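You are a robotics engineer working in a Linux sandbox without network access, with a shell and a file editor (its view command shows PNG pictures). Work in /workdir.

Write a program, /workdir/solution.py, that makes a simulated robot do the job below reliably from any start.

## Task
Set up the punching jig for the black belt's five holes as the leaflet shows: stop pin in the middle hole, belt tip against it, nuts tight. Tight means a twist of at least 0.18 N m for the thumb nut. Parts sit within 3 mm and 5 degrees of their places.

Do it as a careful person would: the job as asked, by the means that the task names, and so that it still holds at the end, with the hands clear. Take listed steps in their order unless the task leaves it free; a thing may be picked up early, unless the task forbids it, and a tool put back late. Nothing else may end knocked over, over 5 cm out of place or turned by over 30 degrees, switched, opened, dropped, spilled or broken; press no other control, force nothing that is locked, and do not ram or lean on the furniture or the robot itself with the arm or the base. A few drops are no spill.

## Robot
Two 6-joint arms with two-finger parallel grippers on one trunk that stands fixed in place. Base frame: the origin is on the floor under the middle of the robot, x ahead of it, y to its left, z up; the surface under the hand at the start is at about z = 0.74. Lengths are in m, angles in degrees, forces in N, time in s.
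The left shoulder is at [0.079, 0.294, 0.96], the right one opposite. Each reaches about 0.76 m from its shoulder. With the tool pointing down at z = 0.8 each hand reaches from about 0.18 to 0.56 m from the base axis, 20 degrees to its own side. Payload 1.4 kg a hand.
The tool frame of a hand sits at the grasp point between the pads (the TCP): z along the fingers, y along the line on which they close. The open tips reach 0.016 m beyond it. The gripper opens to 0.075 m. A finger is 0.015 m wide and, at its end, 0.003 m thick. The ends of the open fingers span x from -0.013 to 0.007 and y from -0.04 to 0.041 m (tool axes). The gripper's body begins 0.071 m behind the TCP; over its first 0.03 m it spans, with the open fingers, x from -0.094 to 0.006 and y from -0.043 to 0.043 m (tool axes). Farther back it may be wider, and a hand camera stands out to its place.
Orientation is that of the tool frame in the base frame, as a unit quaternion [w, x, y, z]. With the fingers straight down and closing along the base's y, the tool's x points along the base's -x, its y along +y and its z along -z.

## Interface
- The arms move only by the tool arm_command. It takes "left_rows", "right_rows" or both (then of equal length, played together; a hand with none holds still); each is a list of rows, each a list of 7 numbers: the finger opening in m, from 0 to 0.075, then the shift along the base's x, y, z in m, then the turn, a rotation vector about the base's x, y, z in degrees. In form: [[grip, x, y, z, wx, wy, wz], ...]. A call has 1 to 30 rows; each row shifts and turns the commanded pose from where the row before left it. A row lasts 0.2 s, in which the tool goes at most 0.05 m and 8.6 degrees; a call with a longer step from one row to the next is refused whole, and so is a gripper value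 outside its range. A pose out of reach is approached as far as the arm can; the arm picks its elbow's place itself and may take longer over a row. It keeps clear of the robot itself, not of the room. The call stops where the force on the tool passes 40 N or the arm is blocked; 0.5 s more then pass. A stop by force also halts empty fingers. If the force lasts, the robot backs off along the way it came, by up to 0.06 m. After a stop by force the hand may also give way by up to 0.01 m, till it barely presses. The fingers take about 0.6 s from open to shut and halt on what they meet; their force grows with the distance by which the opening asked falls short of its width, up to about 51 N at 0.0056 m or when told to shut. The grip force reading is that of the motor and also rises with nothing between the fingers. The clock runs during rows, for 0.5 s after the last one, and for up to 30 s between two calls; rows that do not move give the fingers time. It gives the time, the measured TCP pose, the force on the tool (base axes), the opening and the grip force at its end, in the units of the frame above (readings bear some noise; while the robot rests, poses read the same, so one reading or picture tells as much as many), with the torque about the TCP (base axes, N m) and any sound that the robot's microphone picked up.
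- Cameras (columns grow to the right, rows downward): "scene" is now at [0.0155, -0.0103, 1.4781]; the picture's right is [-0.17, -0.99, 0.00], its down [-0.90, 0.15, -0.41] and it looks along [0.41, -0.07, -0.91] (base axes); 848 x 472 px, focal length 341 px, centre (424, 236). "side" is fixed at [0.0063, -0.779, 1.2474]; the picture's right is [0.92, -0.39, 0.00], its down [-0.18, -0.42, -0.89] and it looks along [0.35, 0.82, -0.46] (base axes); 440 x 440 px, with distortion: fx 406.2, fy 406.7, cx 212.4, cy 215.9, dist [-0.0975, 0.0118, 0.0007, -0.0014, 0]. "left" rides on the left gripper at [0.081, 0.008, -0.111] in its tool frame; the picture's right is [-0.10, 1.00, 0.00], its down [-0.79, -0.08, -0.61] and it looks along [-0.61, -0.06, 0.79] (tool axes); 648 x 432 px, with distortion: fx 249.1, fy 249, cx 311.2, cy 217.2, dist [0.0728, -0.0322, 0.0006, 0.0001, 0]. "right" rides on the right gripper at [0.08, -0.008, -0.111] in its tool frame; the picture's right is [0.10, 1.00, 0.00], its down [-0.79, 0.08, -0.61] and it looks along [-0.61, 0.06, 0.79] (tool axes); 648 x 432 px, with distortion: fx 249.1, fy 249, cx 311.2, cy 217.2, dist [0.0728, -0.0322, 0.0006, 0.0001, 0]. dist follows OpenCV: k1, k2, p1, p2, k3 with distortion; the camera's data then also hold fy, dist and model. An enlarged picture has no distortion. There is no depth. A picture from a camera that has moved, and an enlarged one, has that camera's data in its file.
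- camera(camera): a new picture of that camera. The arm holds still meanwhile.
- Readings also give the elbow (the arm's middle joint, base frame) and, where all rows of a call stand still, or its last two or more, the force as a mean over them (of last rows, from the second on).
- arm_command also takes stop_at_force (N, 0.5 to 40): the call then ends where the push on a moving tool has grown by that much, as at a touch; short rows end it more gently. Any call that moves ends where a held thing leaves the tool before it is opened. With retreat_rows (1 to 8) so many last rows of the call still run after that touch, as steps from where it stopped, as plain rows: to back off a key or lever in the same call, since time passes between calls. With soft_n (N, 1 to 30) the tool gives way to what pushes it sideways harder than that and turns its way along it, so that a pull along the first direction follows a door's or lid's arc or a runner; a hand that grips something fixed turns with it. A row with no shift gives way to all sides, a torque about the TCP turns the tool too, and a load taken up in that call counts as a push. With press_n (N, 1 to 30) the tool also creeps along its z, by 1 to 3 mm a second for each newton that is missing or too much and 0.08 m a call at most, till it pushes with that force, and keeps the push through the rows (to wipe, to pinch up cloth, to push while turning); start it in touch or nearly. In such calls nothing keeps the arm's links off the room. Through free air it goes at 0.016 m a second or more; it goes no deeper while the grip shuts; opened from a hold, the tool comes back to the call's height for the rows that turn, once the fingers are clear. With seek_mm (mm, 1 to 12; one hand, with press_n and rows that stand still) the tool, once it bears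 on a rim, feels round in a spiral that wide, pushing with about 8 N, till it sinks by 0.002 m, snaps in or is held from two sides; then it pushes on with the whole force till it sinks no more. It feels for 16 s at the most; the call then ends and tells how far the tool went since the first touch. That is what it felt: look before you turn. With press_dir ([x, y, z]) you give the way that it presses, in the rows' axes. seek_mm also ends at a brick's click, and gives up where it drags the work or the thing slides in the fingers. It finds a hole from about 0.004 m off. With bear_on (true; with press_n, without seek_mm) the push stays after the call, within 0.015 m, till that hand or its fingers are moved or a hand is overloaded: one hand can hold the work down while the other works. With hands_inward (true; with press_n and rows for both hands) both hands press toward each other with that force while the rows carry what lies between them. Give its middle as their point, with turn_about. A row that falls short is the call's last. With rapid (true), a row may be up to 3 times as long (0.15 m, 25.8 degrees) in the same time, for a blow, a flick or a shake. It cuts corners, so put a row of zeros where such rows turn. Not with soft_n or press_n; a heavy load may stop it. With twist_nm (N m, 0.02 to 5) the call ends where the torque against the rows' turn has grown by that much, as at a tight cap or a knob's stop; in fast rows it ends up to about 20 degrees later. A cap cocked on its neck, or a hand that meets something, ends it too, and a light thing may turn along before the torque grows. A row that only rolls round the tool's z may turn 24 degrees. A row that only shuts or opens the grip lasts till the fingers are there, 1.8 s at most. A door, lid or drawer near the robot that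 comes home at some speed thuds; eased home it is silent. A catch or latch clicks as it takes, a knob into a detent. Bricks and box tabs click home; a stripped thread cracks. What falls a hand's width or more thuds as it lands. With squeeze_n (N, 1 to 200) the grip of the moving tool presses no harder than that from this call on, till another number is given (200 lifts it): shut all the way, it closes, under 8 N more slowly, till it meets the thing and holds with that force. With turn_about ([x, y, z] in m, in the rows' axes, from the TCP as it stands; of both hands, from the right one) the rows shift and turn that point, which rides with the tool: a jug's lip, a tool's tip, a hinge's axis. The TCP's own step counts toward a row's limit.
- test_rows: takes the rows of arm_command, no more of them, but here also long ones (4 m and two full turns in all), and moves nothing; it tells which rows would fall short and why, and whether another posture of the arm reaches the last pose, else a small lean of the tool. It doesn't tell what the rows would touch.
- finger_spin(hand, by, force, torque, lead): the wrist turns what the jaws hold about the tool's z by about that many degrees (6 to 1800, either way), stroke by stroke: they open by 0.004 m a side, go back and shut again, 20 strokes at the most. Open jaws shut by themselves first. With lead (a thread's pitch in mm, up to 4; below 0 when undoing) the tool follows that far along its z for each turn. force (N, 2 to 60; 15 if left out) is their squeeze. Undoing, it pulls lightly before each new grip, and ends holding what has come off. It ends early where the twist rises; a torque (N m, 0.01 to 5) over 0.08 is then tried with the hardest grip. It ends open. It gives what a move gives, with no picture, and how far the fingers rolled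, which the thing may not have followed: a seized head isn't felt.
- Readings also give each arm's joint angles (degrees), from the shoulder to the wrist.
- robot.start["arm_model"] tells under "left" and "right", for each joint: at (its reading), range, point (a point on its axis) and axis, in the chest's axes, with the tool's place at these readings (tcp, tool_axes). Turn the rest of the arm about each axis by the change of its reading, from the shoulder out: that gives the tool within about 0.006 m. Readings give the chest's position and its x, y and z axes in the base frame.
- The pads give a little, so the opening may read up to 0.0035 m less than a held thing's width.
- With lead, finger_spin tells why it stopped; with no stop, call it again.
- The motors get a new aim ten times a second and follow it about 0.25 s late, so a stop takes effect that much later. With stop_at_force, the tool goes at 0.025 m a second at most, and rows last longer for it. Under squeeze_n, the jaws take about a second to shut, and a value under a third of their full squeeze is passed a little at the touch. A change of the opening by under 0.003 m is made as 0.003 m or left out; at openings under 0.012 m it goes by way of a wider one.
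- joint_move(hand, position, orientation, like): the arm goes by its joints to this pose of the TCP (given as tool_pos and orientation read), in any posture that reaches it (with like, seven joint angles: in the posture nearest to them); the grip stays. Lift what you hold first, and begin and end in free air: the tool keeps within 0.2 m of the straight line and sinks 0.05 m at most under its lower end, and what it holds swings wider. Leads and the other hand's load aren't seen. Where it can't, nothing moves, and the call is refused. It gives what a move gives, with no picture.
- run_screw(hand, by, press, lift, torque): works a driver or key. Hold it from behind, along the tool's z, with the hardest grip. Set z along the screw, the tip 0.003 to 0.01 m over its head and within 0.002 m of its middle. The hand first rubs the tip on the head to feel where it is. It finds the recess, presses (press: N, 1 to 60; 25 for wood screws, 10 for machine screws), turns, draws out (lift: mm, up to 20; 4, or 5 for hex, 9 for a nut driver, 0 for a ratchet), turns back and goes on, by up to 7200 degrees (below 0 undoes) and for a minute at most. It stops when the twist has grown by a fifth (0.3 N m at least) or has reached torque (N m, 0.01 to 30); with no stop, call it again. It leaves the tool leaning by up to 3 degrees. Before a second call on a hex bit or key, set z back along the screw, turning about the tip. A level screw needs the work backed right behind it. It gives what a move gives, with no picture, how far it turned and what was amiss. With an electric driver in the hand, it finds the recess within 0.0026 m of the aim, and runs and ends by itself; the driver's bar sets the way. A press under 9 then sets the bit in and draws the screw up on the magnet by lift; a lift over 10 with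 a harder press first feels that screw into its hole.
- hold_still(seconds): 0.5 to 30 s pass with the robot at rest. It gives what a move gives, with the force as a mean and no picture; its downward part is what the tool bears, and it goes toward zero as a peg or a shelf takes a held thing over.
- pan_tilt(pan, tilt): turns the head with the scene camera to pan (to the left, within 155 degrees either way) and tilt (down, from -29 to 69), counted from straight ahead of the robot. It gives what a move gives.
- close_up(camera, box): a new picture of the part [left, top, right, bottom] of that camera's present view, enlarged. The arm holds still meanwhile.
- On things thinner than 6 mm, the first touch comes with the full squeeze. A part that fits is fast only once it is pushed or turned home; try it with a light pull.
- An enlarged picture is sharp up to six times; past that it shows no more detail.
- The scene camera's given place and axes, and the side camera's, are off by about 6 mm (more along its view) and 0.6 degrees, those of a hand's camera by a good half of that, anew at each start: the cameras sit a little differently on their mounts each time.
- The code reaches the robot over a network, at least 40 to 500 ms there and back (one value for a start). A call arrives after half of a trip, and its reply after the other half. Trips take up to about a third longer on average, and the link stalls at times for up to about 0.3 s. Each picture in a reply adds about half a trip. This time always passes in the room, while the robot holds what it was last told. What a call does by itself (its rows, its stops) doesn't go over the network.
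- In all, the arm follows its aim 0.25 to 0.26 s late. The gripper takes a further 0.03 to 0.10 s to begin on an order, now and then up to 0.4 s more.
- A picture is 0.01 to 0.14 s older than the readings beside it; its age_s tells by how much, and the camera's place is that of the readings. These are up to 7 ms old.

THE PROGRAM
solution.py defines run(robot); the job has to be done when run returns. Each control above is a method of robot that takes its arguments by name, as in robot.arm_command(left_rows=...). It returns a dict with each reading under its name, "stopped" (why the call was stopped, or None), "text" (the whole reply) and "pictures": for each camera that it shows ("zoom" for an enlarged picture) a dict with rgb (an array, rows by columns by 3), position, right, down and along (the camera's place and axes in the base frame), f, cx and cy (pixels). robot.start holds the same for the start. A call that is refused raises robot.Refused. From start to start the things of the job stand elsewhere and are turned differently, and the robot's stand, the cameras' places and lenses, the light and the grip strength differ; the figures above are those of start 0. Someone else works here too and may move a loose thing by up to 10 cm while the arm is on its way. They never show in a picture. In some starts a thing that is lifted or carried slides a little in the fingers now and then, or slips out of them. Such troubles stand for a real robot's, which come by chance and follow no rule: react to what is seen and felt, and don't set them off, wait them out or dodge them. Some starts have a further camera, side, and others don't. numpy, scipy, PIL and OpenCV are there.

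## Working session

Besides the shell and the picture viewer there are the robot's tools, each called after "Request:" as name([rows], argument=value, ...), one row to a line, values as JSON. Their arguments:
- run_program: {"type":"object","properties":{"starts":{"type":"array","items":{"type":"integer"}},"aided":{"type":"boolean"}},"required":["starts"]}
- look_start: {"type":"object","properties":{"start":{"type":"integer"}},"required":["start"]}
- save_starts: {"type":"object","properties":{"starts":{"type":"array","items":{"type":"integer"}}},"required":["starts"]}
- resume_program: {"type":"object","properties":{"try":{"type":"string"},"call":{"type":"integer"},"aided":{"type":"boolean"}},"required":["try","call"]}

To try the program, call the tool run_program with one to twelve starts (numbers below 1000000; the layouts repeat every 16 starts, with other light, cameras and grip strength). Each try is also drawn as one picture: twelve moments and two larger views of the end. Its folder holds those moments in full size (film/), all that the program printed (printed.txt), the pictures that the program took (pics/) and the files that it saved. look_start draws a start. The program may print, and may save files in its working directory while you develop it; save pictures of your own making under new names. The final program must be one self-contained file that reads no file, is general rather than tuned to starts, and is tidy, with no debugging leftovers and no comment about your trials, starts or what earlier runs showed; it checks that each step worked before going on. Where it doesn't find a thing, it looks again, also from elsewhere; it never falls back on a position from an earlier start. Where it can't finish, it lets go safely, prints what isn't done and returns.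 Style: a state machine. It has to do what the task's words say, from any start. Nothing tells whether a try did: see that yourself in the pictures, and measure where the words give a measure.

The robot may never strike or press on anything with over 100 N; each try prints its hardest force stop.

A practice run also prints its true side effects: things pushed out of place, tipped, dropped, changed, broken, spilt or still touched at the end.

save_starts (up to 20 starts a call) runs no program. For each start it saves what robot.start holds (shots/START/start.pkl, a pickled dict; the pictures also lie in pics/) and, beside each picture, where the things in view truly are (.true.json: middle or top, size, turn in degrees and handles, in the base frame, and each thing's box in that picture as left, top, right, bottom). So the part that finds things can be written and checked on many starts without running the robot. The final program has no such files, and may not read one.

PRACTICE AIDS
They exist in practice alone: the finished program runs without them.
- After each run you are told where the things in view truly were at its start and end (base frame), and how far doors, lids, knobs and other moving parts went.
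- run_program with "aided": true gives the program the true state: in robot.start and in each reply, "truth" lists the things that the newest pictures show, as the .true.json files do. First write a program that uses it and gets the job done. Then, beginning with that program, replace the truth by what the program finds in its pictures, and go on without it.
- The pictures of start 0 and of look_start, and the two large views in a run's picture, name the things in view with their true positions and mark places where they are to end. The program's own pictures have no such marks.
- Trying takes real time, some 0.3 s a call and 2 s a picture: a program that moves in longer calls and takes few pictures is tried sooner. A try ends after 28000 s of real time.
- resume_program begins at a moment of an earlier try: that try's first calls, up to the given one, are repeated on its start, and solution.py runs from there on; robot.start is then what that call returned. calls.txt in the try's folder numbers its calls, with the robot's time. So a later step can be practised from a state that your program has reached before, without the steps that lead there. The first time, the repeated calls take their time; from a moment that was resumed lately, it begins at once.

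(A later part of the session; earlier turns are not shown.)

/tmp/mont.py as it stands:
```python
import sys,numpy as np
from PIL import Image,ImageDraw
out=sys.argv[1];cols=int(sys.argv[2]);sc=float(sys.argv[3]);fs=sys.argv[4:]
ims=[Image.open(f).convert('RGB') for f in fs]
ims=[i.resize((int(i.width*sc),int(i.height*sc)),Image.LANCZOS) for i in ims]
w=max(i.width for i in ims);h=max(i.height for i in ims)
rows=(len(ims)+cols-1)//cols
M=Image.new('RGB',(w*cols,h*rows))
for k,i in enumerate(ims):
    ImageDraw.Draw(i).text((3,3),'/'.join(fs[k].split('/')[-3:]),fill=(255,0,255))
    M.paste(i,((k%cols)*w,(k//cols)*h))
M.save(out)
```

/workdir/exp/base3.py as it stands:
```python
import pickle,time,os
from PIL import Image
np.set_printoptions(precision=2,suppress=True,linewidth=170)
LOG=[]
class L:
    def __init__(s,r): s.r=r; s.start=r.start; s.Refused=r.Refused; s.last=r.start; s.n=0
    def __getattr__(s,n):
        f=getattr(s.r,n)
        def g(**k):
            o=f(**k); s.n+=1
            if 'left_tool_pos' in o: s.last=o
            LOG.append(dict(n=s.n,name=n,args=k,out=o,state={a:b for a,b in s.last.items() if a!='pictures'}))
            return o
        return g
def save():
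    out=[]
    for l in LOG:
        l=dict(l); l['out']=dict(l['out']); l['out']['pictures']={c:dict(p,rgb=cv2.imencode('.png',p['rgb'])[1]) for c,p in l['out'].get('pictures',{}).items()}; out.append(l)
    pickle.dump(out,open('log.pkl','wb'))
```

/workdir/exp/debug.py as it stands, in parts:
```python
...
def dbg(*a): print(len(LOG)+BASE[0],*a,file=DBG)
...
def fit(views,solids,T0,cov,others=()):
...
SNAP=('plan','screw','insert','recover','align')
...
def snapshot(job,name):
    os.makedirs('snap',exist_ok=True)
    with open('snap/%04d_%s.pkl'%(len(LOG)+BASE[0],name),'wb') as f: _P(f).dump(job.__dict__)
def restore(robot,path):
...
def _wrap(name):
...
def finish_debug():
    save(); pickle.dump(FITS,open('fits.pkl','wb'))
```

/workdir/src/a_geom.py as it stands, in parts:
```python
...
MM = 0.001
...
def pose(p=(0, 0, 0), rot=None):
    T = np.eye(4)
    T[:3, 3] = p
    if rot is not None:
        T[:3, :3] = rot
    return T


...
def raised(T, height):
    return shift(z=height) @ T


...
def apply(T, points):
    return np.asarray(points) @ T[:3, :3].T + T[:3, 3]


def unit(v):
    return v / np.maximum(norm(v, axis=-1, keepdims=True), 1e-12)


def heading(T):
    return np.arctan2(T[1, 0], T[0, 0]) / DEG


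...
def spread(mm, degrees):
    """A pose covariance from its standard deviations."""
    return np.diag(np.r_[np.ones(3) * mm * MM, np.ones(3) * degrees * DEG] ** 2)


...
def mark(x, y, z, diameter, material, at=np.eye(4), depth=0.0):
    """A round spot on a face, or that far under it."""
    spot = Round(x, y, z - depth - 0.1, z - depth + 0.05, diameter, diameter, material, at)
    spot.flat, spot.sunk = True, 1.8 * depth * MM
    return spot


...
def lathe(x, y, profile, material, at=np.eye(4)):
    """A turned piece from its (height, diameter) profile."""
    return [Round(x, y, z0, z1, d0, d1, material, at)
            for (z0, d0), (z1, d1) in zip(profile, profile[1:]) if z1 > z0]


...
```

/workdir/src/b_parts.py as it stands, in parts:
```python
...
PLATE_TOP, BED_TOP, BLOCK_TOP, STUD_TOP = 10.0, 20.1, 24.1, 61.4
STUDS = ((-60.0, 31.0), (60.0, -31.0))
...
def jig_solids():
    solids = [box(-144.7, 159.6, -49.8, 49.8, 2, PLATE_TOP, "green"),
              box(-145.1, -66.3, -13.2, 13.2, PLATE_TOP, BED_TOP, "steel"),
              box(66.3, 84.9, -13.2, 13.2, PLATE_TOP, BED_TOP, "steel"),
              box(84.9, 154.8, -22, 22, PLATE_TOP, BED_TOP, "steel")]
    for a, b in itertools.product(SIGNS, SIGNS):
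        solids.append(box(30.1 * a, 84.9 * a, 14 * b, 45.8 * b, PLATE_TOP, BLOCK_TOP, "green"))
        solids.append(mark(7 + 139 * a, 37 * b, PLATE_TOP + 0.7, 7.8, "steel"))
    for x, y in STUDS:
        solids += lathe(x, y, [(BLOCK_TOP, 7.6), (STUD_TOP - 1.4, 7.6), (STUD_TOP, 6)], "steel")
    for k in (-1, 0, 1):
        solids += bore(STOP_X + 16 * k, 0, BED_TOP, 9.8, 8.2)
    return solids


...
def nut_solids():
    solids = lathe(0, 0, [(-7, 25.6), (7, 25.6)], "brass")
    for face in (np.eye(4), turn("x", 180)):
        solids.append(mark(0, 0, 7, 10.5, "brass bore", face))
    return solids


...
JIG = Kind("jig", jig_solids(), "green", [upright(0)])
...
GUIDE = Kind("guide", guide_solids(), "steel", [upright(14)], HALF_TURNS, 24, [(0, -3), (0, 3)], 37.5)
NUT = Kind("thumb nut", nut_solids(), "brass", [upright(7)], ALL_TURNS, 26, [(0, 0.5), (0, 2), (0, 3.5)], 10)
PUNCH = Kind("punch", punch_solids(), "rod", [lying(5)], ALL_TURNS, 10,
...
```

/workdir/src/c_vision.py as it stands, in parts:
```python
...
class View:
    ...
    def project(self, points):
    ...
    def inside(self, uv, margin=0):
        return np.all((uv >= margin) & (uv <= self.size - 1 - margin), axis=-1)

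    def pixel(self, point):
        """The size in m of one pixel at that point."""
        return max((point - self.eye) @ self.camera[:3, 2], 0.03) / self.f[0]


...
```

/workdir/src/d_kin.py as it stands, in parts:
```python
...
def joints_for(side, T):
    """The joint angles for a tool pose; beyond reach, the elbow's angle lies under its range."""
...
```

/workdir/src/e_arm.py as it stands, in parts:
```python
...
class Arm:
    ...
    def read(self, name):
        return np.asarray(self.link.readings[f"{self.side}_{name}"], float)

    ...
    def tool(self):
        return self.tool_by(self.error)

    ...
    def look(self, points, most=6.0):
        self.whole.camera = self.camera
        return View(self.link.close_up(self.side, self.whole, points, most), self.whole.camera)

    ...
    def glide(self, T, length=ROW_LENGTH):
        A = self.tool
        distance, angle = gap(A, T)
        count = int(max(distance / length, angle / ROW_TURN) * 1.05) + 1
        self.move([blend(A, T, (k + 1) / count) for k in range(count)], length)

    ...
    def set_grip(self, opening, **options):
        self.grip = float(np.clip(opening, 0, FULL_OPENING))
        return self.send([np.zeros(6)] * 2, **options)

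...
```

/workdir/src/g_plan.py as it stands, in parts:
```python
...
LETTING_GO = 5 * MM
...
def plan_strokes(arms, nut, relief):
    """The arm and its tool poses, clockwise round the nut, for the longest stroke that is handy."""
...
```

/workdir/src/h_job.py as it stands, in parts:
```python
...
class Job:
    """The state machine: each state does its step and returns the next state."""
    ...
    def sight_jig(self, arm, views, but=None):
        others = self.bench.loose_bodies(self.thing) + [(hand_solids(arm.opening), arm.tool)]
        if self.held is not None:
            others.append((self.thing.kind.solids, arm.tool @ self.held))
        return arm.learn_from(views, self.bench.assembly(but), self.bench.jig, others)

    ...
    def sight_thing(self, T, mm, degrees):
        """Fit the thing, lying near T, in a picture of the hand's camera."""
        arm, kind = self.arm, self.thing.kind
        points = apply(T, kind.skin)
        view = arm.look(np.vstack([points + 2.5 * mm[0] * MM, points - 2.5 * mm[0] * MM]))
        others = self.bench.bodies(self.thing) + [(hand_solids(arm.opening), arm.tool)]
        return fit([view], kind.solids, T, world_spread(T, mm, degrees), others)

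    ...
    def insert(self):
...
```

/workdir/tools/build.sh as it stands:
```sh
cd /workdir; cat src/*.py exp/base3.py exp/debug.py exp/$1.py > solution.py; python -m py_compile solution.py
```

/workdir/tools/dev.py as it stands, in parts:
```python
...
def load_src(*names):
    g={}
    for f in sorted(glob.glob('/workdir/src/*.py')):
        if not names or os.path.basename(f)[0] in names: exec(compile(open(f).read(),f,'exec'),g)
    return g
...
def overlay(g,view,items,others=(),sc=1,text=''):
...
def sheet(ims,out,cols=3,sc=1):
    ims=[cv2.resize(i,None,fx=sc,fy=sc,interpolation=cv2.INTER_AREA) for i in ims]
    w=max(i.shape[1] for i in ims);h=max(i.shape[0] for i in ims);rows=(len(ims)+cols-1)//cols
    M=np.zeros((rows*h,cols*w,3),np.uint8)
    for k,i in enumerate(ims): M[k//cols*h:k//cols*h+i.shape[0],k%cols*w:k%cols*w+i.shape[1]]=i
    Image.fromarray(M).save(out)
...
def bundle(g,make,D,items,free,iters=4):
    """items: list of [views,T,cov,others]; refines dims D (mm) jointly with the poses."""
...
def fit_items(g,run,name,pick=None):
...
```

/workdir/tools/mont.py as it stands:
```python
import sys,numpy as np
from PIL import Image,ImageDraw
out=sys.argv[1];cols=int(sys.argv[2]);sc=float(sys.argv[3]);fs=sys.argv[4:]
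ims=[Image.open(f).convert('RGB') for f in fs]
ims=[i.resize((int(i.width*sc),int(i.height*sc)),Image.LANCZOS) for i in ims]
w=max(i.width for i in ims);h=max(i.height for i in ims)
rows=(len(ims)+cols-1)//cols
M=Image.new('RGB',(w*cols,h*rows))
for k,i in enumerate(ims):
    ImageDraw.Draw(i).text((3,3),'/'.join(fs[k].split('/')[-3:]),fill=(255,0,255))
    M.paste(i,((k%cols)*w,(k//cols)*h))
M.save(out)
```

```bash
cd /workdir; for s in 0 1; do awk '/== plan punch|== plan guide/{p=1} p' runs/011_start$s/debug.txt | grep -v " S " | cut -c1-150 | tail -42; echo; done; ls runs/011_start0/fits | tail -8;  ls runs/011_start1/fits | tail -8
```

```text
295   settle 1 calls, left [-0.42  1.05 -0.2   0.11  0.17  0.17]
296   fit 139 H nut q0.63 179 [-1.48 -5.16 -0.94  0.6   0.24  0.15]
299   settle 3 calls, left [0.22 0.16 0.28 0.19 0.02 0.16]
300   fit 140 H nut q0.65 186 [ 0.41 -1.49 -0.46 -0.15  0.18  0.  ]
301   settle 1 calls, left [ 0.5   0.38 -0.13 -0.18 -0.03 -0.15]
301 == grasp thumb nut t=387
302     step [ 0.2   0.15 -5.  ] short [ 0.07 -0.25 -0.12] F [-0.1  0.3  0.9]
303     step [ 0.15 -0.01 -5.  ] short [-0.18  0.16 -0.33] F [ 0.3 -0.8  1.1]
304     step [ 0.02  0.06 -5.  ] short [ 0.17 -0.44  0.39] F [-0.1 -0.3  0.9]
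305     step [ 0.08 -0.14 -1.69] short [ 0.03  0.06 -0.28] F [ 0.  -0.9  0.9]
306     step [ 0.06 -0.06 -1.5 ] short [ 0.04  0.14 -0.69] F [-0.1  0.3  7.6]
306   lower -> 0.5 off [-0.13 -0.04  0.46]
309   fit 141 H nut q0.48 132 [ 0.02  0.68 -0.7  -0.2  -0.17  0.  ]
309 == carry thumb nut t=395
311   settle 0 calls, left [ 0.2   0.24 -1.28 -0.36  0.18  0.08]
311 == align thumb nut t=402
313   fit 142 H jig q0.82 1447 [-0.47  0.65 -0.65 -0.08 -0.11  0.03]
313   fit 143 H nut q0.62 215 [ 1.81 -2.64 -3.77 -4.07 -2.26 -0.02]
316   settle 3 calls, left [ 0.61 -0.05  0.48  0.01 -0.21 -0.22]
318   fit 144 H jig q0.82 1391 [ 0.91 -0.65  0.03 -0.02 -0.09 -0.11]
318   fit 145 H nut q0.65 212 [-0.02 -0.06 -0.24  0.25  0.13 -0.  ]
320   settle 2 calls, left [ 0.23 -0.13  0.18 -0.13 -0.22 -0.07]
322   fit 146 H jig q0.83 1384 [ 0.37 -0.03 -0.07 -0.   -0.03 -0.02]
322   fit 147 H nut q0.63 215 [ 0.19 -0.07 -0.34  0.2   0.14  0.01]
322 == insert thumb nut t=410
323     step [ 0.12 -0.01 -2.54] short [-0.79 -0.81 -2.65] F [-0.2  0.3 -0.2]
324     step [-0.25 -0.33 -2.65] short [0.21 0.2  0.14] F [ 0.1  0.5 -0.1]
325     step [-0.06 -0.12 -1.5 ] short [ 0.01 -0.42  0.41] F [-0.1 -0.4  1. ]
326     step [ 0.   0.  -1.5] short [ 0.28  0.39 -0.4 ] F [ 0.  -1.1  1.4]
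327     step [ 0.   0.  -1.5] short [0.27 0.29 0.4 ] F [-0.1  0.1  0.1]
328     step [ 0.   0.  -1.5] short [-0.7   0.09  0.17] F [-0.6 -0.9  0.5]
329     step [ 0.    0.   -2.27] short [ 0.06 -0.3  -0.01] F [-0.6  0.   1.1]
330     step [ 0.   0.  -1.5] short [ 0.09 -0.11 -1.4 ] F [3.2 1.6 5.1]
331     step [ 0.   0.  -1.5] short [ 0.26 -0.23 -1.36] F [3.7 2.5 5. ]
332     step [0.   0.   1.78] short [0.09 0.1  1.68] F [ 0.7 -0.2  2.5]
332   lower -> 1.8 off [-0.25  0.36  1.87]
332 == screw thumb nut t=421
332     start nut [-0.26  0.48  1.85] yaw 119.9 F [ 0.7 -0.2  2.5] T [-0.04 -0.01  0.02] w 0.0242 None 
335   fit 148 H jig q0.77 839 [-0.39  0.95  0.06  0.06 -0.01  0.02]
336   fit 149 H nut q0.22 144 [-0.54  1.71 -2.47  0.09 -0.09  0.  ]
336 nut at [-0.99  1.8  -1.15] [-0. -0.  1.]
336 strokes left 26 [-30.68  44.8   81.43  53.77  -0.   102.68] [-39.43  55.62  61.47  62.91  -0.   -38.57]

382   settle 3 calls, left [-0.07 -0.27  0.36  0.17 -0.13 -0.04]
383   fit 198 H nut q0.55 180 [ 1.39  0.49 -0.73 -0.35  0.22  0.01]
385   settle 2 calls, left [ 0.62  0.12 -0.07  0.05  0.1  -0.03]
385 == grasp thumb nut t=507
386     step [ 0.25  0.05 -5.  ] short [-0.46 -0.37 -1.31] F [ 0.2 -0.4 -0.1]
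387     step [-0.04 -0.12 -5.  ] short [-0.07  0.28  0.98] F [-1.5 -0.3  0. ]
388     step [-0.05  0.04 -5.  ] short [-0.27 -0.06 -0.71] F [-0.4 -0.3  0.6]
389     step [-0.14  0.   -3.57] short [ 0.94  0.32 -0.38] F [ 0.9 -0.1  3.2]
390     step [ 0.3   0.13 -1.5 ] short [ 0.29  0.33 -1.2 ] F [-0.7  0.3  7.4]
391     step [0.   0.   1.61] short [ 0.01 -0.5   1.21] F [-0.6  0.   2.8]
391   lower -> 1.1 off [-0.75 -0.02  1.48]
394   fit 199 H nut q0.32 131 [ 0.76  0.29 -0.97  0.   -1.25  0.  ]
394 == carry thumb nut t=516
396   settle 0 calls, left [-0.05  0.37 -1.85 -0.12  0.04  0.14]
396 == align thumb nut t=524
398   fit 200 H jig q0.81 1310 [-0.91  2.29  0.1  -0.03  0.18  0.12]
398   fit 201 H nut q0.63 210 [ 0.87 -1.58 -2.95 -1.72 -0.45 -0.  ]
401   settle 3 calls, left [-0.14  0.03  0.41  0.13  0.   -0.04]
403   fit 202 H jig q0.82 1149 [ 0.98 -1.08  0.5   0.02 -0.02 -0.2 ]
403   fit 203 H nut q0.63 212 [ 0.13  0.09 -0.01  0.09  0.03  0.01]
406   settle 3 calls, left [ 0.3   0.23  0.15 -0.01 -0.19  0.19]
408   fit 204 H jig q0.82 1137 [ 0.6  -0.75  0.2   0.01 -0.02 -0.11]
408   fit 205 H nut q0.62 212 [ 0.05 -0.01 -0.06  0.11  0.04  0.  ]
408 == insert thumb nut t=533
409     step [ 0.33 -0.18 -2.6 ] short [-0.2  -0.48  0.16] F [ 2.5  1.5 -1.3]
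410     step [ 0.12 -0.3  -1.5 ] short [ 0.8  -0.59 -0.42] F [ 3.4  1.3 -1. ]
411     step [ 0.   0.  -1.5] short [ 0.36  1.02 -0.62] F [-3.7 -1.7 -1.4]
412     step [ 0.   0.  -1.5] short [-0.82 -0.61 -1.74] F [-2.6 -1.3 -0.9]
413     step [ 0.   0.  -1.5] short [ 0.48 -0.39 -0.4 ] F [-1.2  0.8 -0.3]
414     step [ 0.   0.  -1.5] short [ 0.08 -0.6  -0.13] F [-0.3  0.5  0.3]
415     step [ 0.   0.  -1.5] short [-0.93  0.8   0.29] F [-1.7 -1.6 -0.1]
416     step [ 0.    0.   -2.16] short [-0.62  0.1  -0.17] F [-3.3 -1.5  0.8]
417     step [ 0.   0.  -1.5] short [ 0.29 -0.29 -1.2 ] F [-1.7 -1.7  2.3]
418     step [ 0.   0.  -1.5] short [ 0.8  -1.09 -1.69] F [1. 1. 4.]
419     step [0.   0.   4.02] short [-0.22  0.4   3.41] F [3.5 1.6 0.7]
419   lower -> 2.7 off [-0.4   1.7   3.35]
419 == screw thumb nut t=546
419     start nut [-0.37  1.89  3.34] yaw 105.5 F [3.5 1.6 0.7] T [ 0.02 -0.02 -0.01] w 0.0243 None 
422   fit 206 H jig q0.74 592 [ 0.65  0.2  -0.52 -0.01 -0.06 -0.07]
423   fit 207 H nut q0.15 177 [ 0.24  3.21 -1.54 -1.18  1.45  0.01]
423 nut at [-0.11  5.1   1.8 ] [0.02 0.01 1.  ]
423 strokes left 26 [-30.52  55.61  60.39  65.15   9.93  96.62] [-32.94  55.34  60.99  57.34  -7.76 -50.63]

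142_jig.jpg
143_nut.jpg
144_jig.jpg
145_nut.jpg
146_jig.jpg
147_nut.jpg
148_jig.jpg
149_nut.jpg
200_jig.jpg
201_nut.jpg
202_jig.jpg
203_nut.jpg
204_jig.jpg
205_nut.jpg
206_jig.jpg
207_nut.jpg
```

```bash
cd /workdir && python tools/mont.py /tmp/m.png 3 1 runs/011_start0/fits/{139_nut,140_nut,141_nut,148_jig,149_nut}.jpg runs/011_start1/fits/207_nut.jpg; python tools/mont.py /tmp/n.png 1 1 runs/011_start0/fits/147_nut.jpg runs/011_start1/fits/205_nut.jpg
```

```text
(no output)
```

View /tmp/m.png

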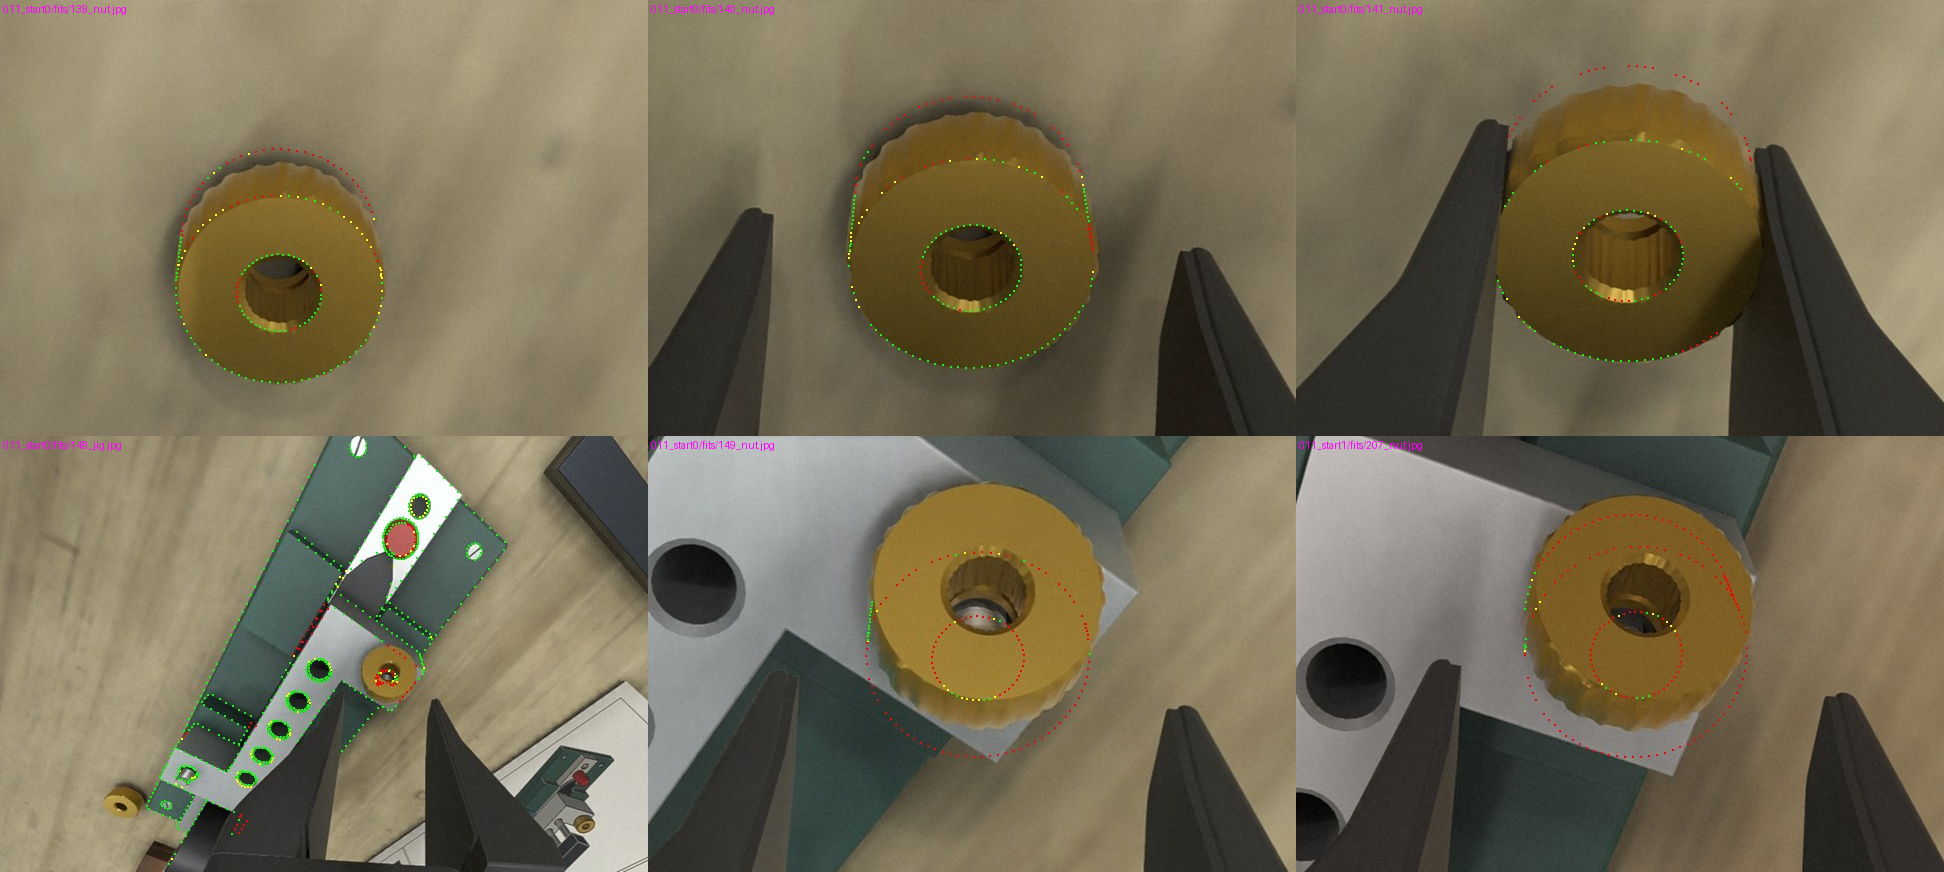

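View /tmp/n.png

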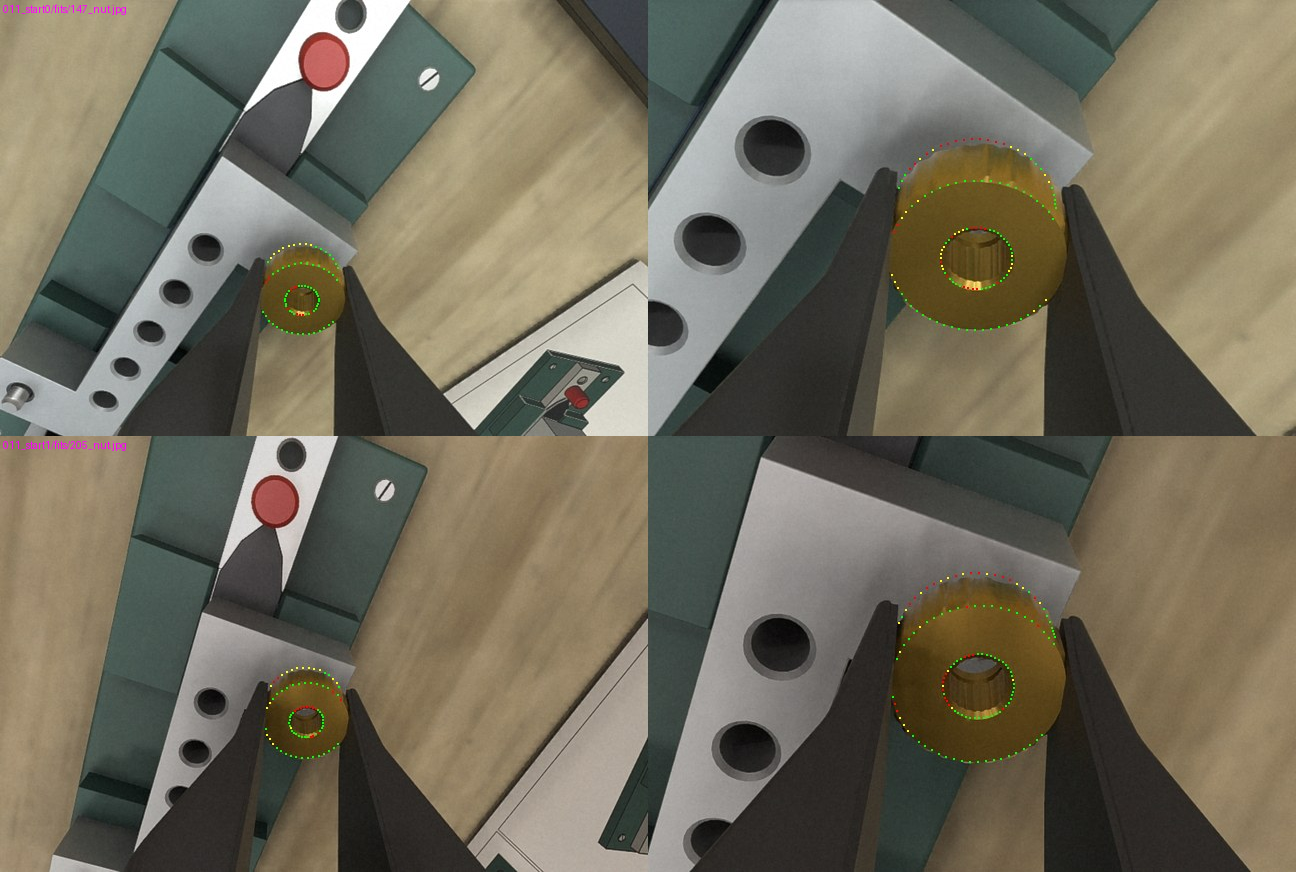

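```bash
cd /workdir && cat > /tmp/r1.py <<'EOF'
import sys; sys.path.insert(0,'/workdir/tools')
from dev import *
np.set_printoptions(precision=2,suppress=True)
g=load_src(); globals().update(g)
# crops of the studs and nuts, enlarged
ims=[]
for run in ('011_start0','011_start1'):
    it=fit_items(g,run,'jig',lambda f:f['n']>26)
    for i in it:
        v=i[0][0]
        for x,y in STUDS:
            p=apply(i[1],[x*MM,y*MM,.055]); px=v.pixel(p); uv=v.project(p); d=unit(p-v.eye)
            if v.size[0]<700 and px<0.00032 and v.inside(uv,30) and d[2]>-0.8:
                s=0.03/px/300; M=np.float32([[1/s,0,150-uv[0]/s],[0,1/s,150-uv[1]/s]]); im=cv2.warpAffine(v.rgb,M,(300,300),flags=cv2.INTER_CUBIC)
                for z,c in ((61.4,(255,0,0)),(52.1,(0,255,0))):
                    for a in np.arange(0,6.28,.5):
                        q=v.project(apply(i[1],np.array([x+3*np.cos(a),y+3*np.sin(a),z])*MM)); q=(M@np.r_[q,1]).round().astype(int); cv2.circle(im,tuple(int(k) for k in q),1,c,-1)
                cv2.putText(im,'%d %.2f'%(i[5],d[2]),(4,14),0,0.5,(255,0,255),1); ims.append(im)
print(len(ims)); sheet(ims[::max(1,len(ims)//18)][:18],'/tmp/m.png',6)
EOF
python /tmp/r1.py
```

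```text
4
```

View /tmp/m.png

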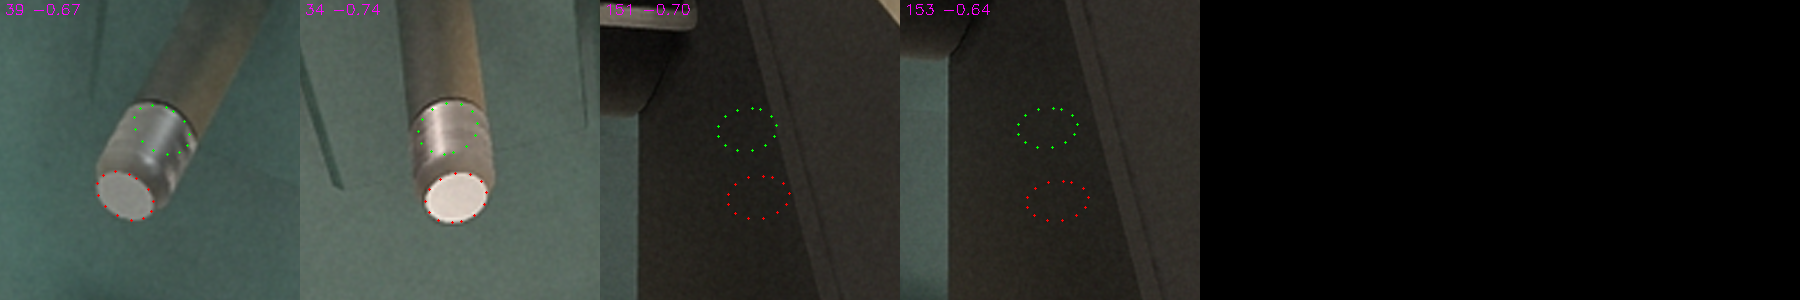

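```bash
cd /workdir && cat > /tmp/r1.py <<'EOF'
import sys; sys.path.insert(0,'/workdir/tools')
from dev import *
np.set_printoptions(precision=2,suppress=True)
g=load_src(); globals().update(g)
ims=[]
def crop(v,p,w=0.05):
    px=v.pixel(p); uv=v.project(p); s=w/px/400; M=np.float32([[1/s,0,200-uv[0]/s],[0,1/s,200-uv[1]/s]]); return cv2.warpAffine(v.rgb,M,(400,400),flags=cv2.INTER_CUBIC)
for run in ('011_start0','011_start1'):
    for i in fit_items(g,run,'nut',lambda f:f['n']<26 and f['fit'][2]>0.55)[:2]: ims.append(crop(i[0][0],i[1][:3,3]))
im=np.array(Image.open('/workdir/runs/003_start1/pics/004_zoom.png').convert('RGB'))
ims.append(cv2.resize(im[80:200,640:760],(400,400),interpolation=cv2.INTER_CUBIC))
im=np.array(Image.open('/workdir/runs/003_start1/pics/006_zoom.png').convert('RGB'))
ims.append(cv2.resize(im[150:260,440:550],(400,400),interpolation=cv2.INTER_CUBIC))
im=np.array(Image.open('/workdir/runs/003_start1/pics/005_zoom.png').convert('RGB'))
ims.append(cv2.resize(im[50:180,250:380],(400,400),interpolation=cv2.INTER_CUBIC))
ims.append(cv2.resize(im[230:420,420:610],(400,400),interpolation=cv2.INTER_CUBIC))
sheet(ims,'/tmp/m.png',4)
EOF
python /tmp/r1.py; ls runs/011_start0/film runs/011_start0/pics | tail -5
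```

```text
356_zoom.png
370_zoom.json
370_zoom.png
371_zoom.json
371_zoom.png
```

View /tmp/m.png

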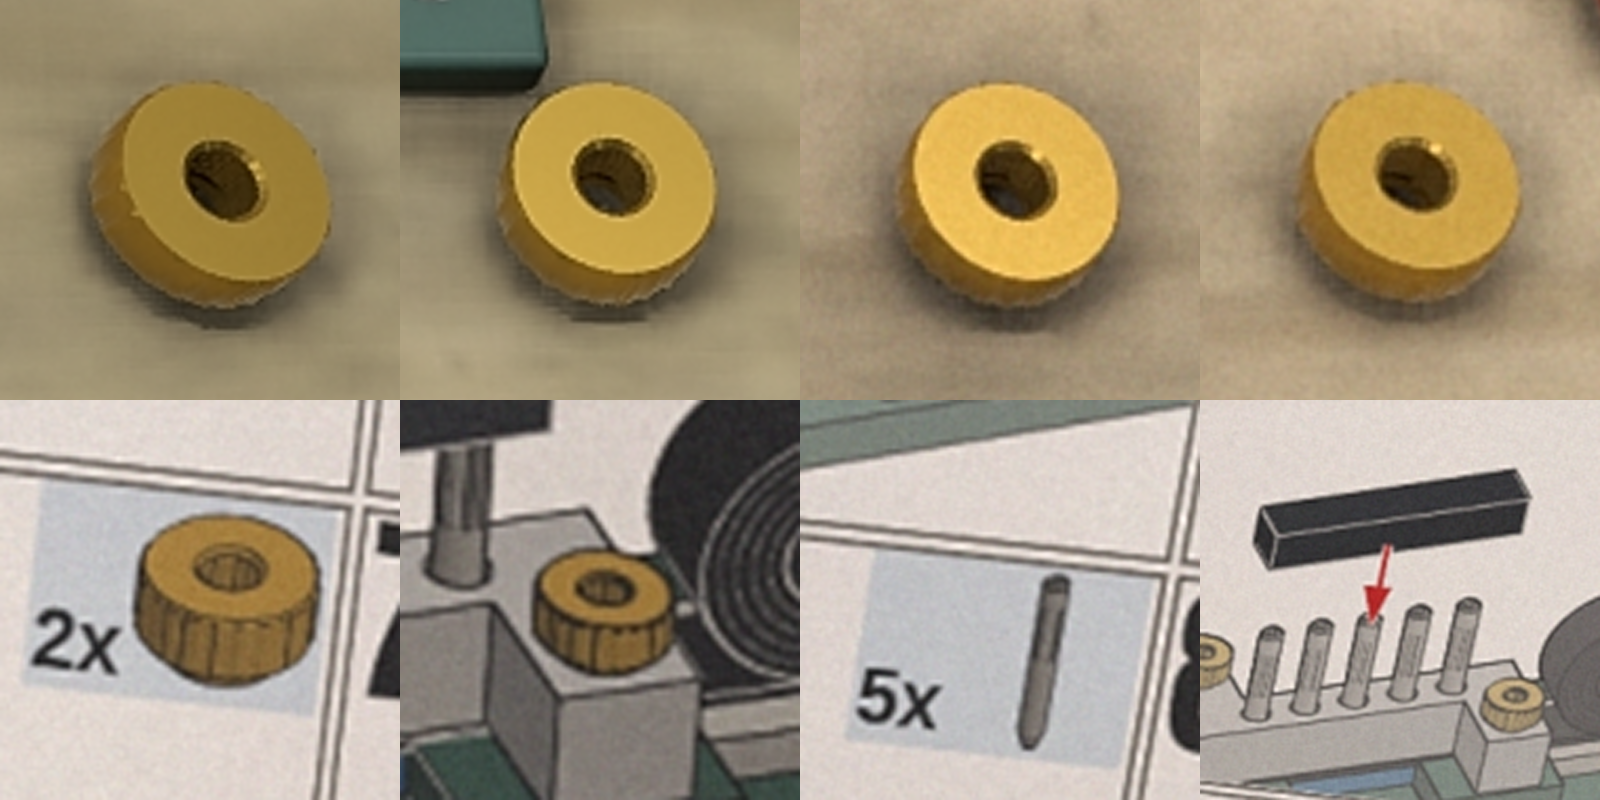

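```bash
cd /workdir && cat > /tmp/r1.py <<'EOF'
import sys; sys.path.insert(0,'/workdir/tools')
from dev import *
np.set_printoptions(precision=2,suppress=True)
g=load_src(); globals().update(g)
it=[]
for run,ns in (('011_start0',(139,140,141,147)),('011_start1',(197,198,199,205))):
    it+=fit_items(g,run,'nut',lambda f:f['n'] in ns)
for i in it:
    if i[5] in (139,140,197,198):
        print(i[5],i[1][:3,3]); i[1]=pose(i[1][:3,3]); i[2]=spread(np.array([1.5,1.5,1]),.2)
    else: i[2]=spread(1.5,np.array([2,2,.5]))
def make(d): return lathe(0,0,[(-7,17),(d['b'],17)],'brass')+lathe(0,0,[(d['b'],d['D']),(6.2,d['D']),(7,d['t'])],'brass')+[mark(0,0,7,d['m'],'brass bore')]
D=bundle(g,make,dict(b=-4,D=25.6,t=25,m=10.4),it,['b','D','t','m'],6)
for i in it: print(i[5],i[1][:3,3],i[1][:3,2],fit(i[0],make(D),i[1],i[2],i[3]).quality)
sheet([overlay(g,i[0][-1],[(make(D),i[1])],i[3]) for i in it[:6]],'/tmp/m.png',3)
EOF
python /tmp/r1.py
```

```text
139 [ 0.26 -0.37  0.75]
140 [ 0.26 -0.37  0.75]
197 [ 0.34 -0.25  0.75]
198 [ 0.35 -0.24  0.74]
0 [0.67 0.78] [0.4  0.61] {'b': -3.55, 'D': 25.7, 't': 25.08, 'm': 10.43}
1 [0.69 0.75] [0.4  0.56] {'b': -3.17, 'D': 25.77, 't': 25.12, 'm': 10.45}
2 [0.69 0.7 ] [0.39 0.51] {'b': -2.92, 'D': 25.81, 't': 25.14, 'm': 10.45}
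3 [0.7  0.69] [0.4  0.49] {'b': -2.75, 'D': 25.84, 't': 25.15, 'm': 10.45}
4 [0.7  0.68] [0.38 0.48] {'b': -2.61, 'D': 25.86, 't': 25.16, 'm': 10.46}
5 [0.7  0.69] [0.38 0.45] {'b': -2.58, 'D': 25.88, 't': 25.15, 'm': 10.45}
139 [ 0.26 -0.37  0.75] [-0.  0.  1.] 0.7453226053940594
140 [ 0.26 -0.37  0.75] [-0.    0.01  1.  ] 0.7108692694144605
141 [ 0.26 -0.37  0.78] [-0.02  0.    1.  ] 0.7073097677185185
147 [0.42 0.04 0.82] [ 0.03 -0.07  1.  ] 0.8380708325625932
197 [ 0.34 -0.25  0.75] [0. 0. 1.] 0.7718593465653475
198 [ 0.35 -0.24  0.75] [-0. -0.  1.] 0.6829195902607866
199 [ 0.35 -0.25  0.78] [0.05 0.   1.  ] 0.4115141167351977
205 [0.47 0.05 0.82] [ 0.01 -0.02  1.  ] 0.7959186474837898
```

View /tmp/m.png

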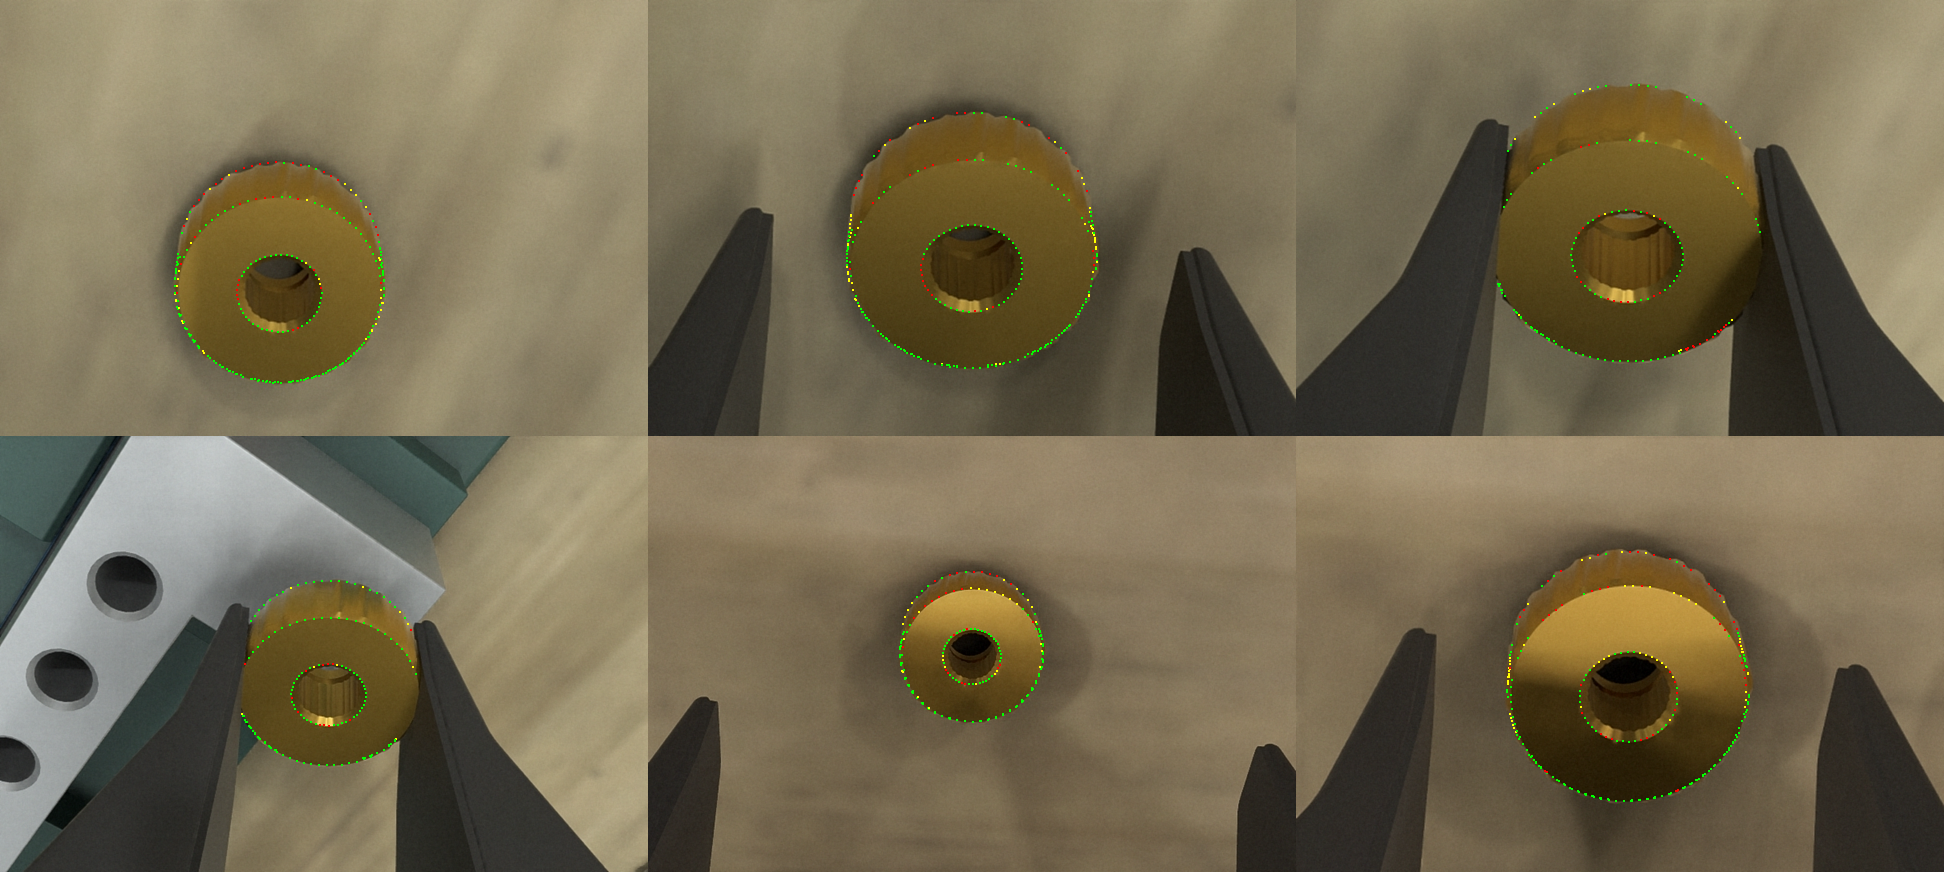

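```bash
cd /workdir && python - <<'EOF'
def sub(f,a,b,n=1):
    s=open(f).read(); assert s.count(a)>=1,(f,a); s=s.replace(a,b) if n==0 else s.replace(a,b,n); open(f,'w').write(s)
b='src/b_parts.py'
sub(b,'''    solids = lathe(0, 0, [(-7, 25.6), (7, 25.6)], "brass")
''','''    solids = lathe(0, 0, [(-7, 17), (-2.7, 17), (-2.7, 25.85), (6.2, 25.85), (7, 25.15)], "brass")
''')
sub(b,"mark(0, 0, 7, 10.5, ","mark(0, 0, 7, 10.45, ")
sub(b,"[(0, 0.5), (0, 2), (0, 3.5)], 10)","[(0, 1.5), (0, 3), (0, 4.5)], 9.5)")
sub(b,"(STUD_TOP - 1.4, 7.6), (STUD_TOP, 6)]","(STUD_TOP - 2.8, 7.7), (STUD_TOP, 6)]")
sub(b,"[(BLOCK_TOP, 7.6), (STUD","[(BLOCK_TOP, 7.7), (STUD")
EOF
cat > exp/t2.py <<'EOF'
def screw(self):
    arm=self.arm; nut=self.transfer.target
    def rep(tag,s=None):
        N=arm.tool@self.held if self.held is not None else arm.tool
        dbg('   ',tag,'nut',(N-nut)[:3,3]*1e3,'yaw %.1f'%heading(arm.tool),'F',arm.read('ft_force'),'T',arm.read('torque'),'w',arm.opening,s,self.link.readings.get('sound',''))
    rep('start')
    arm.set_grip(NUT.width+2*LETTING_GO); N=arm.tool@self.held; self.held=None
    arm.glide(raised(arm.tool,0.03),0.012)
    self.sight_jig(arm,[arm.look(apply(self.bench.jig,JIG.skin))]); f=self.sight_thing(N,(1.5,1.5,2),(2,2,1)); dbg('nut at',(f.pose-nut)[:3,3]*1e3,f.pose[:3,2])
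    a2,ring=plan_strokes(self.arms,nut,self.relief); dbg('strokes',a2.side,len(ring),joints_for(a2.side,ring[0]),joints_for(a2.side,ring[-1]))
    snapshot(self,'nutfree')
    return None
Job.screw=screw; _wrap('screw')
def run(robot):
    try: j=restore(L(robot),'/workdir/runs/011_start0/snap/SNAP.pkl'); j.run(j.plan)
    finally: finish_debug()
EOF
ls runs/011_start0/snap; sed -n '288,294p' runs/011_start0/calls.txt;  grep -n "== plan" runs/011_start0/debug.txt
```

```text
0065_plan.pkl
0082_align.pkl
0093_insert.pkl
0122_plan.pkl
0142_align.pkl
0148_insert.pkl
0176_plan.pkl
0200_align.pkl
0205_insert.pkl
0234_plan.pkl
0254_align.pkl
0260_insert.pkl
0293_plan.pkl
0311_align.pkl
0322_insert.pkl
0332_screw.pkl
0336_nutfree.pkl
288 372.9 s close_up
289 373.3 s close_up
290 373.6 s close_up
291 373.9 s close_up
292 374.3 s close_up
293 374.6 s close_up
294 379.1 s arm_command
71:65 == plan None t=104
129:122 == plan pad t=169
180:176 == plan stop pin t=238
237:234 == plan belt t=304
295:293 == plan guide t=372
```

```bash
cd /workdir && sed -i 's/SNAP.pkl/0293_plan.pkl/' exp/t2.py && sh tools/build.sh t2
```

```text
(no output)
```

Request:
resume_program(try="011_start0", call=293)

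```text
start 0: the program ran to its end; ended at 420 s after 39 calls; force stops 0; side effects: none; picture: runs/012_start0/film.png
truly, at the start (base frame, m): punching pad middle [0.464, 0.278, 0.745], turned 129.0 degrees; stop pin middle [0.425, -0.262, 0.754], turned 14.0 degrees; pointed belt blank middle [0.243, -0.081, 0.77], turned -108.0 degrees; punch guide middle [0.267, 0.252, 0.754], turned -64.0 degrees; drive punch middle [0.47, -0.233, 0.782], turned -90.0 degrees; drive punch middle [0.47, -0.269, 0.782], turned -90.0 degrees; drive punch middle [0.47, -0.305, 0.782], turned -90.0 degrees; drive punch middle [0.47, -0.341, 0.782], turned -90.0 degrees; drive punch middle [0.47, -0.377, 0.782], turned -90.0 degrees; striking bar middle [0.493, 0.168, 0.749], turned 179.0 degrees; thumb nut middle [0.329, -0.185, 0.747], turned -115.0 degrees; thumb nut middle [0.264, -0.359, 0.747], turned -118.0 degrees; leather washer middle [0.36, 0.433, 0.745], turned -90.0 degrees; leather washer middle [0.285, 0.433, 0.745], turned -90.0 degrees; brass pommel middle [0.435, 0.433, 0.749], turned -90.0 degrees; leather washer middle [0.36, 0.497, 0.745], turned -90.0 degrees
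truly, at the end (base frame, m): punching pad middle [0.395, -0.02, 0.755], turned 90.0 degrees; stop pin middle [0.395, 0.094, 0.765], turned -136.0 degrees; pointed belt blank middle [0.395, -0.04, 0.79], turned -90.0 degrees; punch guide middle [0.395, -0.019, 0.778], turned -90.0 degrees; drive punch middle [0.47, -0.233, 0.782], turned -90.0 degrees; drive punch middle [0.47, -0.269, 0.782], turned -90.0 degrees; drive punch middle [0.47, -0.305, 0.782], turned -90.0 degrees; drive punch middle [0.47, -0.341, 0.782], turned -90.0 degrees; drive punch middle [0.47, -0.377, 0.782], turned -90.0 degrees; striking bar middle [0.493, 0.168, 0.749], turned 179.0 degrees; thumb nut middle [0.329, -0.185, 0.747], turned -115.0 degrees; thumb nut middle [0.426, 0.04, 0.806], turned -103.0 degrees; punching leaflet middle [0.635, -0.105, 0.873], turned -98.0 degrees; leather washer middle [0.285, 0.561, 0.745], turned -90.0 degrees; leather washer middle [0.285, 0.497, 0.745], turned -90.0 degrees; leather washer middle [0.285, 0.625, 0.745], turned -90.0 degrees
truly, parts that move: brass buckle prong turns from 0 (shut) to 75 (open) degrees: -0 at the start, -0 to -0 on the way, -0 at the end
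```

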